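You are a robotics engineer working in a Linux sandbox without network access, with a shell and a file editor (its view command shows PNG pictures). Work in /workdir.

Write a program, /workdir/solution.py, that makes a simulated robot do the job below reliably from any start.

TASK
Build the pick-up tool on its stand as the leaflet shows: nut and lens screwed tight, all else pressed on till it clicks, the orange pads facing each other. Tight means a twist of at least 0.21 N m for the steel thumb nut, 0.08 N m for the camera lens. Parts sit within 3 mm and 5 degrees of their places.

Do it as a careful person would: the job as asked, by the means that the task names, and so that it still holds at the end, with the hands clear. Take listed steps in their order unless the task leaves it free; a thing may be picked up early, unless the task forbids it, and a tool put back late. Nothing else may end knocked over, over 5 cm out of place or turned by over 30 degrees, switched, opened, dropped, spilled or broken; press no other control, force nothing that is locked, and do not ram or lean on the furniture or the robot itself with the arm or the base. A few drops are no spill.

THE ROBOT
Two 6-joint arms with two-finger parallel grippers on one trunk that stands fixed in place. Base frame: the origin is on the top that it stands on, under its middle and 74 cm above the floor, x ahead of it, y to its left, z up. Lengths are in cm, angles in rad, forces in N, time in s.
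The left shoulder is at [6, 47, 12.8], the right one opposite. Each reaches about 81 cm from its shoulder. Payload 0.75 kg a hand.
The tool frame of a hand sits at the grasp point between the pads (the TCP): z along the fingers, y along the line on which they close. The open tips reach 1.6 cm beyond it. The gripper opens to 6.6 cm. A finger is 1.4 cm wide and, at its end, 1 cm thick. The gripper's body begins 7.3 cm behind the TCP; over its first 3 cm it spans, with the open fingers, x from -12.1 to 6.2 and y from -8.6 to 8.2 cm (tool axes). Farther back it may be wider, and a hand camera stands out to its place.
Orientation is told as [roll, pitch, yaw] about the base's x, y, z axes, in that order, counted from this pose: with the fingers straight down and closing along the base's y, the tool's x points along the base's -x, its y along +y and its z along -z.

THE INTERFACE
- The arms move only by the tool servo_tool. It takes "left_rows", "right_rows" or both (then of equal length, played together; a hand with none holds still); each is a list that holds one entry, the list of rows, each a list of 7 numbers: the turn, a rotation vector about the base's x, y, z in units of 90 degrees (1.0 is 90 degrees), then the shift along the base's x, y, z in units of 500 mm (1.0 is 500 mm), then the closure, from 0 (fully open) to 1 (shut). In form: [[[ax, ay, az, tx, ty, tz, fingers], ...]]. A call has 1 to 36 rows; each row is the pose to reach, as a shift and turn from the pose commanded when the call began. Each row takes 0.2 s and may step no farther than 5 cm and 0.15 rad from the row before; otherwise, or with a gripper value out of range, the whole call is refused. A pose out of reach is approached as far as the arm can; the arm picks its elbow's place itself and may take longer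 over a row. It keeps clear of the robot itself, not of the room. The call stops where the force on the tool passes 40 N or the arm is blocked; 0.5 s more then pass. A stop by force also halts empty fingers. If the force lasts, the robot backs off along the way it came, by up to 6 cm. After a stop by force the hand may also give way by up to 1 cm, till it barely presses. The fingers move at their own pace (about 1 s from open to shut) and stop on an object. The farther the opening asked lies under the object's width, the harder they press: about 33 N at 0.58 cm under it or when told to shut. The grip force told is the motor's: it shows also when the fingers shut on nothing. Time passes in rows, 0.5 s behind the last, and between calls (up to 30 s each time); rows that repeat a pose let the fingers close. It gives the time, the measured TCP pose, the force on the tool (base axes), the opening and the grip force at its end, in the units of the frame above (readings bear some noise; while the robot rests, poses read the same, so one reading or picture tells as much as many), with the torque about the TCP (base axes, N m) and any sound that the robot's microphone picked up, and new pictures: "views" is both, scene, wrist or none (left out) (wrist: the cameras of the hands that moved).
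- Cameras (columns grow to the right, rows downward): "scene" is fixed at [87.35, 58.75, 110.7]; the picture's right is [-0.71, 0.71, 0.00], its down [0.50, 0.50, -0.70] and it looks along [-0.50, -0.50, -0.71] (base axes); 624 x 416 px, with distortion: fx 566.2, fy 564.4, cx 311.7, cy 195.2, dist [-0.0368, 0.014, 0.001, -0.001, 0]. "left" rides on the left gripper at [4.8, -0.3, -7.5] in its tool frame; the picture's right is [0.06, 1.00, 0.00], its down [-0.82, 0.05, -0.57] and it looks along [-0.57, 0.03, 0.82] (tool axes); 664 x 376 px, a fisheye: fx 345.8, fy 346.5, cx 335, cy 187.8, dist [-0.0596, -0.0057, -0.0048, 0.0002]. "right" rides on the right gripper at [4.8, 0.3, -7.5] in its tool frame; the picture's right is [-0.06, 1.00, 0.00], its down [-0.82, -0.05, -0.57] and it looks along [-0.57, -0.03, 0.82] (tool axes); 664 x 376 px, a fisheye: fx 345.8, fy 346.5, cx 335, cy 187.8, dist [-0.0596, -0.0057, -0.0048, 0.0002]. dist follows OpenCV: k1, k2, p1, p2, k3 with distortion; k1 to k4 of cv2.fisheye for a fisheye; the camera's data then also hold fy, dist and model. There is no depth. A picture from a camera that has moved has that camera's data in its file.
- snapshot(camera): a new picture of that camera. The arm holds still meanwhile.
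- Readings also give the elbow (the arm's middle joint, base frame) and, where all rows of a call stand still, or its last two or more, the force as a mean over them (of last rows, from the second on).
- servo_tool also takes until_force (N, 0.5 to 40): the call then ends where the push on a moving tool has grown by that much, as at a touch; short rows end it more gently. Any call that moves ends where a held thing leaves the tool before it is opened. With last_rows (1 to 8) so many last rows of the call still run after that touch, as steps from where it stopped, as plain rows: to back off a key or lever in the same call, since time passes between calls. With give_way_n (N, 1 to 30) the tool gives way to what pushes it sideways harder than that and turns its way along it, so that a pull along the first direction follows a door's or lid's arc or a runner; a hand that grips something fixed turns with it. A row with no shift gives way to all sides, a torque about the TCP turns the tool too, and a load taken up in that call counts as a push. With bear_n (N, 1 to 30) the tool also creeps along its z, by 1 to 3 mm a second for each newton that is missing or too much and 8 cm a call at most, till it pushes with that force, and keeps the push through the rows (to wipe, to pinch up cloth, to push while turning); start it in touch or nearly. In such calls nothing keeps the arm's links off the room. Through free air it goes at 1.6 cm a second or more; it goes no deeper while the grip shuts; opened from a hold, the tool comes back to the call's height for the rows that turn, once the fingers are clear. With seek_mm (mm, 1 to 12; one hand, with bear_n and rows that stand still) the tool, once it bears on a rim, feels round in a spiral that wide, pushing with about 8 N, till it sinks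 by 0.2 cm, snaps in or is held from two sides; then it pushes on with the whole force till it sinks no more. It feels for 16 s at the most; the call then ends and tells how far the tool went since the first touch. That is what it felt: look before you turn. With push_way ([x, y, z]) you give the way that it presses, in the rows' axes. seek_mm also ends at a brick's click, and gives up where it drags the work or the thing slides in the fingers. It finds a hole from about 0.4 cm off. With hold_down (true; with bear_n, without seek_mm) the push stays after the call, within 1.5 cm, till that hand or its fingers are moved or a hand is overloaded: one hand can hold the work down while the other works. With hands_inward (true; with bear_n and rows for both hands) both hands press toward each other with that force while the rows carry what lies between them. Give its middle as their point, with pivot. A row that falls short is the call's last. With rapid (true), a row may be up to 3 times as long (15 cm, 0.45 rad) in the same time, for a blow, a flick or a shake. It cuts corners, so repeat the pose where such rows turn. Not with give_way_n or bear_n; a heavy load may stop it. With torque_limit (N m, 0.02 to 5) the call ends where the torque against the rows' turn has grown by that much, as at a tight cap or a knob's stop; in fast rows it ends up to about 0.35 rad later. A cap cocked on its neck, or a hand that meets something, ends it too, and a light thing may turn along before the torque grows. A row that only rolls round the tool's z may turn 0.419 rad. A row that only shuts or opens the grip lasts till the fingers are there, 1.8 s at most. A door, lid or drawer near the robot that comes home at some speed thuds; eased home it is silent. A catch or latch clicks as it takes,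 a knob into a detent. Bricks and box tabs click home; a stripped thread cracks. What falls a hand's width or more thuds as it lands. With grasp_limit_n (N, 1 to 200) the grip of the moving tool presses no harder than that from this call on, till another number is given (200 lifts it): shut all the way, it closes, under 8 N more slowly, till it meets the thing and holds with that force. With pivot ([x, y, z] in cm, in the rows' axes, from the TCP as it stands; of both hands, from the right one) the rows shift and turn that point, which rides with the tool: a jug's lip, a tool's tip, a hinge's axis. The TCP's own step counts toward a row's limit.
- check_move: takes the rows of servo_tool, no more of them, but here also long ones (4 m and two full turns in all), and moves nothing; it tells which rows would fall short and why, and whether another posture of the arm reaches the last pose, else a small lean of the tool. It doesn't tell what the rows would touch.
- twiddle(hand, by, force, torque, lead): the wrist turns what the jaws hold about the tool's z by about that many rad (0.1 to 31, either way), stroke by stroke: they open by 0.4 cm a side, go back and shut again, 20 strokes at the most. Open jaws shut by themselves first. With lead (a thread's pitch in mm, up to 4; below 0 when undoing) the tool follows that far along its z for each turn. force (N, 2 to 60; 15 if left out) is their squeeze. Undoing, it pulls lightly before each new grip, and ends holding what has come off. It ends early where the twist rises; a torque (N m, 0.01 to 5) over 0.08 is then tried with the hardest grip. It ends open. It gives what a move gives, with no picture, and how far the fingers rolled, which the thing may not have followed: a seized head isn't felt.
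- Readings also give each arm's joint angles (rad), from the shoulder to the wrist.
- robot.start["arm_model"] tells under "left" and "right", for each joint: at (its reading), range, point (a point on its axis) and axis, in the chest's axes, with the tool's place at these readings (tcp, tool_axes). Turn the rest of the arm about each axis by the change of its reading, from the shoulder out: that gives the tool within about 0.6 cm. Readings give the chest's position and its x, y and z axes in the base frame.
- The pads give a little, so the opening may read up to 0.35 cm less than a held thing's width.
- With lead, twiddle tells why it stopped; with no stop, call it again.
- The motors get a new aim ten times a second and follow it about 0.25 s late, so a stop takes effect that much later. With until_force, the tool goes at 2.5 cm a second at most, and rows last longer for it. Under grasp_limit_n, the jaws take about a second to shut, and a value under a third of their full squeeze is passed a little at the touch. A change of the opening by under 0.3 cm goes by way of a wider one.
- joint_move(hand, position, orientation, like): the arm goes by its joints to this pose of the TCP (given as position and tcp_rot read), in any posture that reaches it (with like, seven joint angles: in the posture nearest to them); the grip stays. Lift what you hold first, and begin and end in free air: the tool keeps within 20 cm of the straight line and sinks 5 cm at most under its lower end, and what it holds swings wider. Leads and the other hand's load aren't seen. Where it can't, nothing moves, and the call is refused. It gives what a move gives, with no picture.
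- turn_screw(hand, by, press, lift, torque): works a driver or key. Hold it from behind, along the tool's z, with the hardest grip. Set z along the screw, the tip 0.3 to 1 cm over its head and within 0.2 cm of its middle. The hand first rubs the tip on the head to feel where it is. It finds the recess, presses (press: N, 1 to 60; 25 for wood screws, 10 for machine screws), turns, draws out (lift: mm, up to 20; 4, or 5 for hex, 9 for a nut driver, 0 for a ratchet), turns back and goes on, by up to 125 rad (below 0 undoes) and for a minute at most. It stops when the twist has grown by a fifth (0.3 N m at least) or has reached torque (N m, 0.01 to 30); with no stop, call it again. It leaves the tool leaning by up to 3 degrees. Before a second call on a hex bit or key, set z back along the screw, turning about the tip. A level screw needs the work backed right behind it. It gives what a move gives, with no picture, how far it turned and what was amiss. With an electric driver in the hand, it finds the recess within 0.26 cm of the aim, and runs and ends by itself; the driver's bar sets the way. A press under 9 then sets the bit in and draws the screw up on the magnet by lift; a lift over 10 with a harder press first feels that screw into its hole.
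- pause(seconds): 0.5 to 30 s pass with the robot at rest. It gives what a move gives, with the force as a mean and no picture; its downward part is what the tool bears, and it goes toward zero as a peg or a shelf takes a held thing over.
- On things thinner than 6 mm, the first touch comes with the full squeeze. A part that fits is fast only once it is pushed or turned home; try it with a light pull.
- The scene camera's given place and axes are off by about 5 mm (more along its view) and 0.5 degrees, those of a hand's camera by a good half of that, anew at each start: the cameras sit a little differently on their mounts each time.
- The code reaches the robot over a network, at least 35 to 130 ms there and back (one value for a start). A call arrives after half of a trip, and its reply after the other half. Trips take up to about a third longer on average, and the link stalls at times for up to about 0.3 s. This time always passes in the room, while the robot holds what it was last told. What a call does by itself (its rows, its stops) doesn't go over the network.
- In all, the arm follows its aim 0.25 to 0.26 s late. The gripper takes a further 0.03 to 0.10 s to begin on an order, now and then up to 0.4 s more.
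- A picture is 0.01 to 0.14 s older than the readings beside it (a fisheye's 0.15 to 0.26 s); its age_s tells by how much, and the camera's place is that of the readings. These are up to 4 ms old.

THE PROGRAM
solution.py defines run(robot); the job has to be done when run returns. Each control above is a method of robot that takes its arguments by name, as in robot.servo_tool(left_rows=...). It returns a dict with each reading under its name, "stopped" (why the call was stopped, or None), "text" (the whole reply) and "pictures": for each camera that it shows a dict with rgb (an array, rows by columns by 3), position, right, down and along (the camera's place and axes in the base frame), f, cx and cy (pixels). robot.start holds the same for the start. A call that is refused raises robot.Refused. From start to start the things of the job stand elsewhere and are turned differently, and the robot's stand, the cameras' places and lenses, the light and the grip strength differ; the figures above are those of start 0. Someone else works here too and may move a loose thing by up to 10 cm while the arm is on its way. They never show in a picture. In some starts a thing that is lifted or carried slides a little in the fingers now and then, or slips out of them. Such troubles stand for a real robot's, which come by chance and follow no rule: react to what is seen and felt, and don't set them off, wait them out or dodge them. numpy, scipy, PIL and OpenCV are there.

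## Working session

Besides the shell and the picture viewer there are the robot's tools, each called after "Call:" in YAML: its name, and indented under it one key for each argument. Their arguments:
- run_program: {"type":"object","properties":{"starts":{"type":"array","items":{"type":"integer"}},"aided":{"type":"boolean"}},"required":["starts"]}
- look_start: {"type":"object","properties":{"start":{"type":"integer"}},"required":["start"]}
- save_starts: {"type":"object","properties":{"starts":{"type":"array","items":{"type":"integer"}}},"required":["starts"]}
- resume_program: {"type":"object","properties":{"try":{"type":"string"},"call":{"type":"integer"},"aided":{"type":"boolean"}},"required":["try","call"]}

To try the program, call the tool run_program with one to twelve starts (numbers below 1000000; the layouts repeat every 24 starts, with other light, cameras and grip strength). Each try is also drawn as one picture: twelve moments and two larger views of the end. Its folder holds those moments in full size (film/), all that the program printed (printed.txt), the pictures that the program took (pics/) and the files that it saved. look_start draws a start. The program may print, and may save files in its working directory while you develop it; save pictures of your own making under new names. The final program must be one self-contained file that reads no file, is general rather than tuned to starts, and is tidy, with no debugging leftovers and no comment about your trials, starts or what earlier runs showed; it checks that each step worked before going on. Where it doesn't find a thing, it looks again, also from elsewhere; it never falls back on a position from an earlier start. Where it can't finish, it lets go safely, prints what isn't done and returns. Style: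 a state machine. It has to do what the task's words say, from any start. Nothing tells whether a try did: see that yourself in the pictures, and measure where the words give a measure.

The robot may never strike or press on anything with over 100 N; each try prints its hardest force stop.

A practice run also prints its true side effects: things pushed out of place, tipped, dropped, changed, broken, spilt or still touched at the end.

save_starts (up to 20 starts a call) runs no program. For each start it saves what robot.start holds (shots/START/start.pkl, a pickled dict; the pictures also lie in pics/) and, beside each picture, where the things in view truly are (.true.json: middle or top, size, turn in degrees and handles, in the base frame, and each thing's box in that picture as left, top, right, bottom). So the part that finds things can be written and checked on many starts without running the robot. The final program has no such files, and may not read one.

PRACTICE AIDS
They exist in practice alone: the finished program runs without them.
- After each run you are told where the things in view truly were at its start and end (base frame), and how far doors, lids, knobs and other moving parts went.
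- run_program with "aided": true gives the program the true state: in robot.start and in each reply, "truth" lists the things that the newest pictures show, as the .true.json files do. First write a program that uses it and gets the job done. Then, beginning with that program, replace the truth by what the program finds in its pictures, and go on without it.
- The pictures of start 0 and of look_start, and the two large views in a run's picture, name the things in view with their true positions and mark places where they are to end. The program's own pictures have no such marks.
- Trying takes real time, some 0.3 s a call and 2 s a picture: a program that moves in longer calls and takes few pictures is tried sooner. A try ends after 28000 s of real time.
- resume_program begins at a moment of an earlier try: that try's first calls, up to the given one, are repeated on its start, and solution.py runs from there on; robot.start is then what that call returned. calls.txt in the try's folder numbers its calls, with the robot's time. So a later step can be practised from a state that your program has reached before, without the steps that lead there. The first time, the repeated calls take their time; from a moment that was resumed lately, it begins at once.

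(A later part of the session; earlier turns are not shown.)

```bash
cd /workdir; ls; wc -l src/*; ls runs | tail -30; df -h . | tail -1
```

```text
build.py
dev
lay.py
mont.py
pics
runs
shots
solution.py
src
src_bak6
src_bak7
start0
v
    13 src/ORDER
    81 src/a_base.py
    69 src/b_models.py
   113 src/b_shape.py
   188 src/c_view.py
    33 src/d_kin.py
    78 src/e_belief.py
   251 src/f_arm.py
   212 src/g_find.py
    99 src/g_measure.py
   167 src/h_plan.py
   418 src/i_cell.py
   136 src/i_world.py
   177 src/j_job.py
  2035 total
036_start0
036_start4
037_start0
038_start0
038_start1
038_start5
038_start7
039_start0
039_start1
039_start10
039_start12
039_start5
040_start0
040_start1
040_start12
040_start120
040_start121
040_start2
040_start5
040_start7
041_start0
041_start1
041_start2
041_start7
042_start10
042_start11
042_start14
042_start15
042_start5
042_start6
/dev/vda        252G  6.1G   76G   8% /
```

```bash
cd /workdir; cat src/ORDER; cat src/a_base.py src/b_shape.py src/b_models.py
```

```text
a_base.py
b_shape.py
b_models.py
c_view.py
d_kin.py
e_belief.py
f_arm.py
g_measure.py
h_plan.py
g_find.py
i_world.py
i_cell.py
j_job.py
from collections import namedtuple
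from enum import Enum
from functools import cache

import cv2
import numpy as np
from numpy.lib.stride_tricks import sliding_window_view
from scipy.linalg import block_diag
from scipy.ndimage import distance_transform_edt
from scipy.spatial.transform import Rotation

# ----------------------------------------------------------------------------------------
# Poses (4x4 matrices, cm) and twists (turn, shift)
# ----------------------------------------------------------------------------------------

DEG = np.pi / 180
X, Y, Z = np.eye(3)
DOWN = np.diag([-1.0, 1.0, -1.0])


def turn(vector):
    return cv2.Rodrigues(np.asarray(vector, float))[0]


def turn_vector(matrix):
    return Rotation.from_matrix(matrix).as_rotvec()


def pose(position=(0, 0, 0), rotation=None):
    out = np.eye(4)
    out[:3, 3] = position
    if rotation is not None:
        out[:3, :3] = rotation
    return out


def flat(x, y, z=0.0, yaw=0.0):
    return pose((x, y, z), turn(Z * yaw))


def inverse(p):
    return pose(-p[:3, :3].T @ p[:3, 3], p[:3, :3].T)


def apply(p, points):
    return np.asarray(points, float) @ p[:3, :3].T + p[:3, 3]


def moved(p, twist):
    """The pose after a twist given in its own axes."""
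    return p @ pose(twist[3:], turn(twist[:3]))


def twist_between(a, b):
    d = inverse(a) @ b
    return np.r_[turn_vector(d[:3, :3]), d[:3, 3]]


def adjoint(p):
    """Carries a twist from the axes of p into the axes that p is given in."""
    out = np.zeros((6, 6))
    out[:3, :3] = out[3:, 3:] = p[:3, :3]
    out[3:, :3] = np.cross(p[:3, 3], p[:3, :3].T).T
    return out


def yaw_of(p):
    return np.arctan2(p[1, 0], p[0, 0])


def wrap(angle, period=2 * np.pi):
    return (angle + period / 2) % period - period / 2


def unit(v):
    return v / (np.linalg.norm(v, axis=-1, keepdims=True) + 1e-12)


def spread(turns_deg, shifts):
    """Covariance of a twist from its standard deviations."""
    return np.diag(np.r_[np.ones(3) * turns_deg * DEG, np.ones(3) * shifts] ** 2)
# ----------------------------------------------------------------------------------------
# Solid models made of boxes and upright round pieces
# ----------------------------------------------------------------------------------------


def box(material, size_x, size_y, z0, z1, x=0.0, y=0.0):
    return [(material, False, x, y, z0, z1, size_x / 2, size_y / 2)]


def disc(material, diameter, z0, z1, x=0.0, y=0.0, bore=0.0):
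    return [(material, True, x, y, z0, z1, diameter / 2, bore / 2)]


def rim(material, size_x, size_y, wall, z0, z1, x=0.0, y=0.0):
    pieces = []
    for side in (-1, 1):
        pieces += box(material, size_x, wall, z0, z1, x, y + side * (size_y - wall) / 2)
        pieces += box(material, wall, size_y - 2 * wall, z0, z1, x + side * (size_x - wall) / 2, y)
    return pieces


class Shape:
    """Pieces that rays can be cast at, and whose edges can be listed for a point of view."""

    def __init__(self, pieces, step=0.2):
        self.pieces = pieces
        self.material = np.array([MATERIALS.index(p[0]) for p in pieces])
        self.round = np.array([p[1] for p in pieces])
        self.x, self.y, self.z0, self.z1, self.a, self.b = np.array([p[2:] for p in pieces], float).T
        half_y = np.where(self.round, self.a, self.b)
        self.lows = np.c_[self.x - self.a, self.y - half_y, self.z0]
        self.highs = np.c_[self.x + self.a, self.y + half_y, self.z1]
        self.low, self.high = self.lows.min(0), self.highs.max(0)
        self.radius = np.hypot(*np.maximum(-self.low, self.high)[:2])
        self.corners = np.stack(np.meshgrid(*np.c_[self.low, self.high]), -1).reshape(-1, 3)
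        self.hull = np.stack(np.meshgrid(*(np.linspace(*ends, int(np.ptp(ends) / 2) + 2)
                                           for ends in np.c_[self.low, self.high])), -1).reshape(-1, 3)
        volumes = (self.highs - self.lows).prod(1)
        self.middle = volumes @ (self.lows + self.highs) / 2 / volumes.sum()
        sides = self.high - self.low
        self.girth = np.sqrt((sides[0] * sides[1] + 0.4 * sides[2] * sides[:2].mean()) / np.pi)
        self.step = step
        self.fixed_edges = [edge for i in range(len(pieces)) for edge in self._edges(i)]

    def _line(self, start, end):
        n = max(1, round(np.linalg.norm(end - start) / self.step))
        share = (np.arange(n)[:, None] + 0.5) / n
        return np.c_[start + share * (end - start), np.tile(unit(end - start), (n, 1))]

    def _edges(self, i):
        """Rows of a point and the edge's direction there."""
        low, high = self.lows[i], self.highs[i]
        if self.round[i]:
            for radius in (r for r in (self.a[i], self.b[i]) if r > 0):
                n = max(10, round(2 * np.pi * radius / self.step))
                c, s = np.cos(np.arange(n) * 2 * np.pi / n), np.sin(np.arange(n) * 2 * np.pi / n)
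                for z in [high[2]] + [low[2]] * bool(high[2] - low[2] > 0.05):
                    yield np.c_[self.x[i] + radius * c, self.y[i] + radius * s, 0 * c + z, -s, c, 0 * c]
            return
        ends = [{high[k]} if high[k] - low[k] < 0.05 else {low[k], high[k]} for k in range(3)]
        for k in range(3):
            for u in ends[(k + 1) % 3] if len(ends[k]) > 1 else ():
                for v in ends[(k + 2) % 3]:
                    yield self._line(np.roll([low[k], u, v], k), np.roll([high[k], u, v], k))

    def edges(self, eye):
        rows = list(self.fixed_edges)
        for i in np.flatnonzero(self.round & (self.z1 - self.z0 > 0.15)):
            away = eye[:2] - (self.x[i], self.y[i])
            if np.hypot(*away) > self.a[i] * 1.01:
                for side in (-1, 1):
                    angle = np.arctan2(away[1], away[0]) + side * np.arccos(self.a[i] / np.hypot(*away))
                    foot = np.array([self.x[i] + self.a[i] * np.cos(angle),
                                     self.y[i] + self.a[i] * np.sin(angle), self.z0[i]])
                    rows.append(self._line(foot, foot + Z * (self.z1[i] - self.z0[i])))
        rows = np.vstack(rows)
        return rows[:, :3], rows[:, 3:]

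    def cast(self, eye, rays):
        """For each ray: how many of its lengths away it hits, which piece, and which face (2 is level)."""
        rays = np.where(np.abs(rays) < 1e-9, 1e-9, rays).T.astype(np.float32, order="C")
        t0, t1 = ((ends - eye).T.astype(np.float32)[..., None] / rays[:, None] for ends in (self.lows, self.highs))
        near, far = np.minimum(t0, t1), np.maximum(t0, t1)
        enter, leave = near.max(0), far.min(0)
        k = self.round
        if k.any():
            offset = (eye[:2] - np.c_[self.x[k], self.y[k]]).astype(np.float32)
            square = rays[0] ** 2 + rays[1] ** 2
            middle = -(offset @ rays[:2]) / square
            miss = (offset[:, :1] * rays[1] - offset[:, 1:] * rays[0]) ** 2 / square
            outer, inner = (np.sqrt(np.maximum(np.float32(r[k, None] ** 2) - miss, 0) / square) for r in (self.a, self.b))
            start = np.maximum(near[2, k], middle - outer)
            enter[k] = np.where(np.abs(start - middle) < inner, middle + inner, start)
            leave[k] = np.minimum(far[2, k], middle + outer)
        enter[(enter >= leave) | (enter < 0)] = np.inf
        piece, each = enter.argmin(0), np.arange(rays.shape[1])
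        reach = enter[piece, each]
        return reach, piece, np.where(reach == near[2, piece, each], 2, ~k[piece] & (reach == near[1, piece, each]))

    def lowest(self, rotation):
        """The height of the lowest point when the shape is turned so."""
        up, half = rotation[2], (self.highs - self.lows) / 2
        across = np.where(self.round, self.a * np.hypot(*up[:2]), half[:, :2] @ np.abs(up[:2]))
        return ((self.lows + half) @ up - half[:, 2] * abs(up[2]) - across).min()

    def distance(self, points, stretch=1):
        """How far each point is from the shape, taken as reaching down to the bench; heights count stretched."""
        dx, dy = np.abs(points[:, :1] - self.x), np.abs(points[:, 1:2] - self.y)
        ex, ey = dx - self.a, dy - self.b
        beside = np.where(self.round, np.hypot(dx, dy) - self.a,
                          np.hypot(np.maximum(ex, 0), np.maximum(ey, 0)) + np.minimum(np.maximum(ex, ey), 0))
        above = (points[:, 2:] - self.z1) * stretch
        return (np.hypot(np.maximum(beside, 0), np.maximum(above, 0)) + np.minimum(np.maximum(beside, above), 0)).min(1)
TABLE_COLOUR = np.array([110.0, 140.0, 170.0])
COLOURS = {  # side, top
    "alu": ((90, 91, 92), (172, 173, 176)),
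    "grey": ((70, 72, 75), (119, 122, 123)),
    "steel": ((70, 84, 98), (178, 180, 180)),
    "stand": ((45, 53, 63), (75, 85, 100)),
    "black": ((28, 33, 38), (52, 55, 57)),
    "white": ((140, 148, 153), (215, 223, 234)),
    "red": ((115, 38, 41), (175, 68, 66)),
    "blue": ((33, 65, 135), (66, 108, 192)),
    "green": ((35, 90, 52), (70, 153, 92)),
    "orange": ((165, 85, 40), (190, 118, 66)),
    "brass": ((80, 78, 45), (168, 142, 68)),
    "yellow": ((138, 133, 36), (175, 170, 75)),
    "glass": ((62, 67, 110), (62, 67, 110)),
    "slate": ((58, 73, 93), (128, 136, 148)),
    "socket": ((33, 34, 35), (68, 70, 71)),
    "hole": ((50, 50, 53), (50, 50, 53)),
}
MATERIALS = list(COLOURS)
FACE_COLOURS = np.array(list(COLOURS.values()), float)


def both(make):
    return make(-1) + make(1)


def coupling(colour):
    return disc("steel", 1.39, 0, 1.44) + disc(colour, 1.39, 1.44, 2.5) + disc("hole", 0.56, 2.5, 2.51)


def nipple(colour, x):
    return disc(colour, 1.76, 0.8, 0.82, x, -3.8) + disc("brass", 0.6, 0.8, 1.7, x, -3.8)


STAND_TOP = 4.3
MODELS = {
    "stand": (box("stand", 16.3, 9.0, 0, 0.8) + disc("stand", 4.7, 0.8, 3.45) + disc("steel", 6.2, 3.45, STAND_TOP)
              + disc("steel", 0.6, STAND_TOP, 7.96) + disc("steel", 0.44, STAND_TOP, 5.55, 0, 2.6)
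              + box("yellow", 7.0, 1.25, 0.8, 0.81, 0, -3.6)
              + both(lambda s: box("stand", 0.95, 7.95, 0.8, STAND_TOP, 7.2 * s)
                     + box("stand", 2.0, 1.8, 0, 0.35, 9.15 * s))),
    "plate": (box("alu", 19, 9.6, 0, 0.8) + disc("alu", 3.8, 0.8, 2.4) + disc("hole", 0.66, 2.4, 2.41)
              + disc("hole", 0.6, 0.8, 0.81, 0, 2.6) + nipple("red", -2.6) + nipple("blue", 0.8)
              + rim("alu", 4.7, 4.7, 0.3, 0.8, 1.4, -6.6) + rim("alu", 5.9, 3.3, 0.3, 0.8, 1.4, 6.2, -1.8)
              + rim("alu", 5.7, 2.5, 0.3, 0.8, 1.4, 6.2, 3.3)),
    "nut": disc("steel", 1.6, 0, 0.7) + disc("steel", 2.75, 0.7, 1.9) + disc("hole", 0.64, 1.9, 1.91),
    "blue coupling": coupling("blue"),
    "red coupling": coupling("red"),
    "vacuum block": (box("brass", 5, 1.8, 0, 2.33)
                     + both(lambda s: disc("steel", 1.0, 2.33, 5.39, 1.6 * s) + disc("steel", 0.44, 5.39, 6.1, 1.6 * s))),
    "gripper body": (box("slate", 5.2, 2.6, 0, 4.0)
                     + both(lambda s: rim("socket", 1.64, 2.04, 0.28, 4.0, 4.8, 1.6 * s)
                            + box("black", 3.8, 0.02, 2.2, 2.8, 0, 1.3 * s))),
    "camera": (box("black", 4, 4, 0, 4.42) + disc("steel", 3.42, 4.42, 5.0, bore=2.58)
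               + both(lambda s: box("yellow", 2.65, 0.02, 1.94, 3.17, 0, 2 * s)
                      + box("yellow", 0.02, 2.65, 1.94, 3.17, 2 * s))),
    "lens": (disc("black", 2.5, 0, 0.83) + disc("black", 3.87, 0.83, 2.09) + disc("black", 3.35, 2.09, 3.3)
             + disc("black", 3.35, 3.3, 3.6, bore=2.84) + disc("glass", 2.84, 3.3, 3.31)),
    "cup": disc("green", 1.34, 0, 1.14) + disc("green", 1.52, 1.14, 1.71) + disc("green", 1.82, 1.71, 1.9),
    "finger": box("steel", 0.98, 1.38, 0, 4.4) + box("orange", 0.31, 1.38, 2.87, 4.4, 0.645),
    "ring light": (disc("black", 5.78, 0, 0.94, bore=3.5) + disc("black", 5.1, 0.94, 1.6, bore=3.5)
                   + disc("yellow", 4.65, 1.6, 1.61, bore=3.96)),
    "diffuser": disc("white", 5.77, 0, 0.75, bore=5.3) + disc("white", 5.77, 0.75, 1.1, bore=3.15),
    "rest": box("grey", 9, 4, 0, 0.45) + both(lambda s: rim("grey", 1.8, 2.25, 0.3, 0.45, 1.4, 2.15 * s)),
    "pole": disc("alu", 11.5, 0, 4.5) + disc("black", 9.5, 4.5, 12) + disc("slate", 6, 12, 90),
    "arm base": disc("black", 20, 0, 1.5) + disc("black", 14, 1.5, 17),
}
SHAPES = {kind: Shape(pieces) for kind, pieces in MODELS.items()}
```

```bash
cd /workdir; cat src/c_view.py src/d_kin.py src/e_belief.py
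```

```text
# ----------------------------------------------------------------------------------------
# Pictures, and fitting a model's edges to them
# ----------------------------------------------------------------------------------------


class Lens:
    """The fisheye model of a hand's camera."""

    def __init__(self, picture):
        self.focal = np.array([picture["f"], picture["fy"]], float)
        self.centre = np.array([picture["cx"], picture["cy"]], float)
        self.dist = np.array(picture["dist"], float)
        self.height, self.width = picture["rgb"].shape[:2]
        self.angles = np.linspace(0, 1.25, 600)
        self.radii = self._radius(self.angles)
        self.grid = np.dstack(np.meshgrid(np.arange(self.width), np.arange(self.height))).astype(float)
        self.grid_rays = self.rays(self.grid)

    def _radius(self, angle):
        s = angle * angle
        k = self.dist
        return angle * (1 + s * (k[0] + s * (k[1] + s * (k[2] + s * k[3]))))

    def project(self, points):
        r = np.hypot(points[..., 0], points[..., 1]) + 1e-12
        scale = self._radius(np.minimum(np.arctan2(r, points[..., 2]), 1.4)) / r
        return points[..., :2] * scale[..., None] * self.focal + self.centre

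    def rays(self, pixels):
        d = (np.asarray(pixels, float) - self.centre) / self.focal
        r = np.hypot(d[..., 0], d[..., 1]) + 1e-12
        angle = np.interp(r, self.radii, self.angles)
        return np.concatenate([d * (np.sin(angle) / r)[..., None], np.cos(angle)[..., None]], -1)


def sample(image, pixels, how=cv2.INTER_LINEAR):
    """The image's values at an array of pixel positions; zero outside it."""
    rows = np.asarray(pixels, np.float32).reshape(-1, 2)
    padded = np.zeros((-(-max(len(rows), 1) // 256) * 256, 2), np.float32)
    padded[:len(rows)] = rows
    values = cv2.remap(image, padded.reshape(-1, 256, 2), None, how)
    return values.reshape(len(padded), -1)[:len(rows)].reshape(np.shape(pixels)[:-1] + image.shape[2:])


class View:
    """One picture of a hand's camera, with its colours scaled so that the bench has a set colour."""

    FINGER = [[(0.55, -0.03, 1.65), (-0.6, -0.03, 1.65), (0.55, 0.15, 1.65), (-0.9, -0.03, -6.5),
               (0.9, 3.3, -3.8), (0.9, 3.3, -7.0), (1.3, 0.0, -7.0)],
              [(1.3, 0.7, -3.6), (2.0, 0.7, -3.9), (2.9, 0.7, -5.2), (1.3, 3.2, -3.6), (2.0, 2.6, -3.9),
               (2.9, 2.3, -5.2), (2.9, 0.1, -7.4), (2.9, 4.0, -7.4), (0.9, 0.0, -6.0)]]

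    def __init__(self, picture, lens, mount, opening):
        self.lens = lens
        self.clear = self._clear_part(mount, opening)
        rgb = picture["rgb"].astype(np.float32)
        some = rgb[::4, ::4][self.clear[::4, ::4] > 0]
        bluish = some[(some[:, 2] > 1.12 * some[:, 0] + 4) & (some[:, 1] > some[:, 0]) & (some[:, 1] > 70)]
        bench = np.median(bluish if len(bluish) > 200 else some, axis=0)
        self.image = rgb * (TABLE_COLOUR / bench).astype(np.float32)
        smooth = cv2.GaussianBlur(self.image, (0, 0), 0.6)
        self.slope_x = cv2.Scharr(smooth, cv2.CV_32F, 1, 0, scale=1 / 32)
        self.slope_y = cv2.Scharr(smooth, cv2.CV_32F, 0, 1, scale=1 / 32)

    def _clear_part(self, mount, opening):
        """The part of the picture that neither the fingers nor the lens's rim hide."""
        lens = self.lens
        clear = (lens.grid_rays[..., 2] > np.cos(1.03)).astype(np.uint8)
        share = np.linspace(0, 1, 8)[:, None, None, None]
        for side in (-1, 1):
            for corners in self.FINGER:
                corners = apply(inverse(mount), (np.array(corners) + (0, opening / 2, 0)) * (1, side, 1))
                pixels = lens.project(corners[:, None] * share + corners * (1 - share)).reshape(-1, 2)
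                cv2.fillConvexPoly(clear, cv2.convexHull(pixels.round().astype(np.int32)), 0)
        return cv2.erode(clear, np.ones((7, 7), np.uint8), borderValue=0)


class Outline:
    """The edge points of a shape that a view can see, with the colour step expected across each."""

    def __init__(self, view, shape, seen_at, hiders=(), on_table=False):
        lens = view.lens
        back = inverse(seen_at)
        eye = back[:3, 3]
        points, along = shape.edges(eye)
        local = apply(seen_at, points)
        pixels = lens.project(local)
        keep = sample(view.clear, pixels, cv2.INTER_NEAREST) > 0
        points, along, local, pixels = points[keep], along[keep], local[keep], pixels[keep]
        distance = np.linalg.norm(local, axis=1)
        keep = shape.cast(eye, unit(points - eye))[0] > distance - 0.08
        stretch = lens.project(local + 0.01 * along @ seen_at[:3, :3].T) - pixels
        normals = unit(stretch)[:, ::-1] * (1, -1)
        sides, depths = [], []
        for side in (-1, 1):
            reach, piece, face = shape.cast(eye, lens.rays(pixels + side * 1.2 * normals) @ seen_at[:3, :3])
            sides.append(np.where(np.isfinite(reach), shape.material[piece] * 3 + face, -1))
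            depths.append(np.minimum(reach, 1e3))
            for other, other_at in hiders:
                rays = lens.rays(pixels + side * 3 * normals) @ other_at[:3, :3]
                keep &= other.cast(inverse(other_at)[:3, 3], rays)[0] > distance
        keep &= (sides[0] != sides[1]) | (np.abs(depths[0] - depths[1]) > 1)
        colours = [np.where((s < 0)[:, None], TABLE_COLOUR, FACE_COLOURS[s // 3, 1 * (s % 3 == 2)]) for s in sides]
        known = (sides[0] // 3 != sides[1] // 3) & (on_table | (np.minimum(*sides) >= 0))
        contrast = (colours[1] - colours[0]) * known[:, None]
        self.contrast = (unit(contrast) * (np.linalg.norm(contrast, axis=1, keepdims=True) > 60))[keep]
        self.weight = np.minimum(np.linalg.norm(stretch, axis=1) * 100 * shape.step / 4, 1)[keep]
        self.points, self.pixels, self.normals = points[keep], pixels[keep], normals[keep]

    def strength(self, view, shifts):
        """How strong a matching edge the picture has at each point, for each shift of the points."""
        at = self.pixels[:, None] + shifts
        slope = (sample(view.slope_x, at) * self.normals[:, :1, None]
                 + sample(view.slope_y, at) * self.normals[:, 1:, None])
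        size = np.linalg.norm(slope, axis=2)
        agree = np.einsum("nsc,nc->ns", slope, self.contrast) / (size + 1e-6)
        agree = np.where(self.contrast.any(1)[:, None], np.clip(0.6 + agree, 0.1, 1), 1)
        return size * agree * (sample(view.clear, at, cv2.INTER_NEAREST) > 0)


def pixel_jacobian(lens, seen_at, points):
    """How the points' pixels move with a twist of the shape."""
    local = apply(seen_at, points)
    pixels = lens.project(local)
    by_shift = np.stack([(lens.project(local + 1e-4 * seen_at[:3, k]) - pixels) / 1e-4 for k in range(3)], 2)
    return np.concatenate([np.cross(points[:, None], by_shift), by_shift], 2)


class Fit:
    """A shape's pose in a camera's frame, refined on the picture's edges from a guess with a covariance."""

    NOISE = 1.2

    def __init__(self, view, shape, guess, doubt, search=0, hiders=(), on_table=False, start=None):
        self.view, self.guess, self.prior = view, guess, np.linalg.inv(doubt)
        self.seen_at = guess if start is None else start
        self.information, self.pull, self.support, self.count = np.zeros((6, 6)), np.zeros(6), 0.0, 0.0
        for stage, widths in enumerate([()] * bool(search) + [(4, 3, 2.5, 2), (2, 1.5, 1.2, 1), (1, 0.8, 0.7, 0.7)]):
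            self.outline = Outline(view, shape, self.seen_at, hiders, on_table)
            if len(self.outline.points) < 8:
                self.support = 0.0
                return
            if widths:
                self._refine(widths)
            else:
                self._search(search)
        self.doubt = np.linalg.inv(self.prior + self.information)

    def _search(self, reach):
        """Slides the whole outline over the picture and takes the best place."""
        outline = self.outline
        steps = np.arange(-reach, reach + 0.1, 1.5)
        shifts = np.dstack(np.meshgrid(steps, steps)).reshape(-1, 2)
        few = np.linspace(0, len(outline.points) - 1, min(160, len(outline.points))).astype(int)
        for name in ("points", "pixels", "normals", "contrast", "weight"):
            setattr(outline, name, getattr(outline, name)[few])
        strength = outline.strength(self.view, shifts)
        score = outline.weight @ (strength / (strength + 8))
        best = shifts[np.argmax(score * (1 - 0.15 * (shifts ** 2).sum(1) / reach ** 2))]
        jacobian = pixel_jacobian(self.view.lens, self.seen_at, outline.points).reshape(-1, 6) / np.sqrt(len(few))
        wanted = np.tile(best, len(few)) / np.sqrt(len(few))
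        step = np.linalg.solve(jacobian.T @ jacobian + self.prior, jacobian.T @ wanted)
        self.seen_at = moved(self.seen_at, step)

    def _refine(self, widths):
        outline, lens = self.outline, self.view.lens
        offsets = np.arange(-2.5 * widths[0] - 1, 2.5 * widths[0] + 1.1, 0.5)
        profile = outline.strength(self.view, outline.normals[:, None] * offsets[:, None])
        before, here, after = profile[:, :-2], profile[:, 1:-1], profile[:, 2:]
        peak = (here > before) & (here >= after) & (here > 1.5)
        place = offsets[1:-1] + 0.25 * (before - after) / np.minimum(before - 2 * here + after, -1e-6) * peak
        worth = peak * here ** 2 / (here ** 2 + 6.0 ** 2)
        for width in widths:
            jacobian = np.einsum("nk,nkj->nj", outline.normals, pixel_jacobian(lens, self.seen_at, outline.points))
            now = ((lens.project(apply(self.seen_at, outline.points)) - outline.pixels) * outline.normals).sum(1)
            miss = place - now[:, None]
            belief = worth * np.exp(-0.5 * (miss / width) ** 2)
            total = belief.sum(1) + 1e-9
            weight = outline.weight * total / (total + 0.25)
            residual = (belief * miss).sum(1) / total
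            scaled = jacobian.T * weight / max(self.NOISE, width) ** 2
            self.information = scaled @ jacobian
            step = np.linalg.solve(self.information + self.prior,
                                   scaled @ residual + self.prior @ twist_between(self.seen_at, self.guess))
            self.pull = scaled @ residual - self.information @ step
            self.seen_at = moved(self.seen_at, step)
        self.count = outline.weight.sum()
        self.support = outline.weight @ belief.max(1) / self.count
# ----------------------------------------------------------------------------------------
# The arm's kinematics (six joints; the left arm's turning joints are mirrored to the right's sense)
# ----------------------------------------------------------------------------------------

UPPER_ARM = np.array([5.95, 0.0, 30.0])
FOREARM = 30.0
HAND = 19.98


def chain(shoulder, q):
    """The tool's pose, and a point on and the direction of each joint's axis."""
    waist = turn(Z * q[0])
    upper = waist @ turn(Y * q[1])
    fore = upper @ turn(Y * q[2])
    rolled = fore @ turn(Z * q[3])
    tool = rolled @ turn(Y * q[4]) @ turn(Z * q[5])
    elbow = shoulder + upper @ UPPER_ARM
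    wrist = elbow + fore[:, 2] * FOREARM
    points = np.array([shoulder, shoulder, elbow, wrist, wrist, wrist])
    axes = np.array([Z, waist[:, 1], waist[:, 1], fore[:, 2], rolled[:, 1], tool[:, 2]])
    return pose(wrist + tool[:, 2] * HAND, tool), points, axes


def joints_for(shoulder, tool):
    wrist = tool[:3, 3] - tool[:3, 2] * HAND - shoulder
    upper, slant = np.linalg.norm(UPPER_ARM), np.arctan2(UPPER_ARM[0], UPPER_ARM[2])
    bend = np.arccos(np.clip((wrist @ wrist - upper ** 2 - FOREARM ** 2) / (2 * upper * FOREARM), -1, 1))
    lift = (np.arctan2(np.hypot(*wrist[:2]), wrist[2]) - slant
            - np.arctan2(FOREARM * np.sin(bend), upper + FOREARM * np.cos(bend)))
    waist = np.arctan2(wrist[1], wrist[0])
    rest = (turn(Z * waist) @ turn(Y * (lift + bend + slant))).T @ tool[:3, :3]
    return np.array([waist, lift, bend + slant, np.arctan2(rest[1, 2], rest[0, 2]),
                     np.arccos(np.clip(rest[2, 2], -1, 1)), np.arctan2(rest[2, 1], -rest[2, 0])])
# ----------------------------------------------------------------------------------------
# What is believed about the arms' errors and the things' poses: one Kalman filter
# ----------------------------------------------------------------------------------------


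class Belief:
    def __init__(self):
        self.cov = np.zeros((0, 0))
        self.slots = {}

    def reset(self, owner, cov):
        """Forgets all about an owner's errors but this covariance."""
        if owner not in self.slots:
            self.slots[owner] = np.arange(len(cov)) + len(self.cov)
            self.cov = np.pad(self.cov, (0, len(cov)))
        self.evolve(owner, np.zeros(len(cov)), cov)

    def evolve(self, owner, kept, noise):
        slot = self.slots[owner]
        self.cov[slot] *= kept[:, None]
        self.cov[:, slot] *= kept
        self.cov[np.ix_(slot, slot)] += noise

    def forget(self, owner):
        gone = self.slots.pop(owner)
        self.cov = np.delete(np.delete(self.cov, gone, 0), gone, 1)
        self.slots = {other: slot - len(gone) * (slot[0] > gone[0]) for other, slot in self.slots.items()}

    def doubt(self, jacobians):
        slot, jacobian = self._stack(jacobians)
        return jacobian @ self.cov[np.ix_(slot, slot)] @ jacobian.T

    def learn(self, jacobians, information, pull):
        """Takes in a measurement, given as its information matrix and its pull on the prediction."""
        slot, jacobian = self._stack(jacobians)
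        cross = self.cov[:, slot] @ jacobian.T
        gain = cross @ np.linalg.inv(np.eye(len(pull)) + information @ jacobian @ cross[slot])
        self.cov -= gain @ information @ cross.T
        self.cov = (self.cov + self.cov.T) / 2
        change = gain @ pull
        for owner, slot in self.slots.items():
            owner.correct(change[slot])

    def _stack(self, jacobians):
        return np.concatenate([self.slots[owner] for owner in jacobians]), np.hstack(list(jacobians.values()))


class Thing:
    """A part or a fixture. Its pose is in the base frame, or in the tool frame of the arm that holds it.

    Its base is the thing that it has been put on, if any; its support the share of its edges that were last seen.
    """

    def __init__(self, kind, at):
        self.kind, self.at, self.shape = kind, at, SHAPES[kind]
        self.holder, self.base, self.evidence, self.support = None, None, 0.0, 0.0

    def correct(self, twist):
        self.at = moved(self.at, twist)

    def stack(self):
        """The things that this one stands on, from the lowest up, and itself."""
        return (self.base.stack() if self.base else []) + [self]

    def footprint(self):
        """An upright shape that encloses the thing, and its pose."""
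        if self.at[2, 2] > 0.95:
            return self.shape, self.at
        axis = self.at[:2, 2] if self.at[2, 2] > -0.9 else self.at[:2, 0]
        level = flat(*self.at[:2, 3], 0, np.arctan2(axis[1], axis[0]))
        corners = apply(inverse(level) @ self.at, self.shape.corners)
        low, high = corners.min(0), corners.max(0)
        return Shape(box("black", *(high - low)[:2], 0, high[2], *(high + low)[:2] / 2), 9), level


def gap(a, b):
    """The distance between the circles that enclose two things' feet."""
    return np.linalg.norm((a.at - b.at)[:2, 3]) - a.shape.radius - b.shape.radius
```

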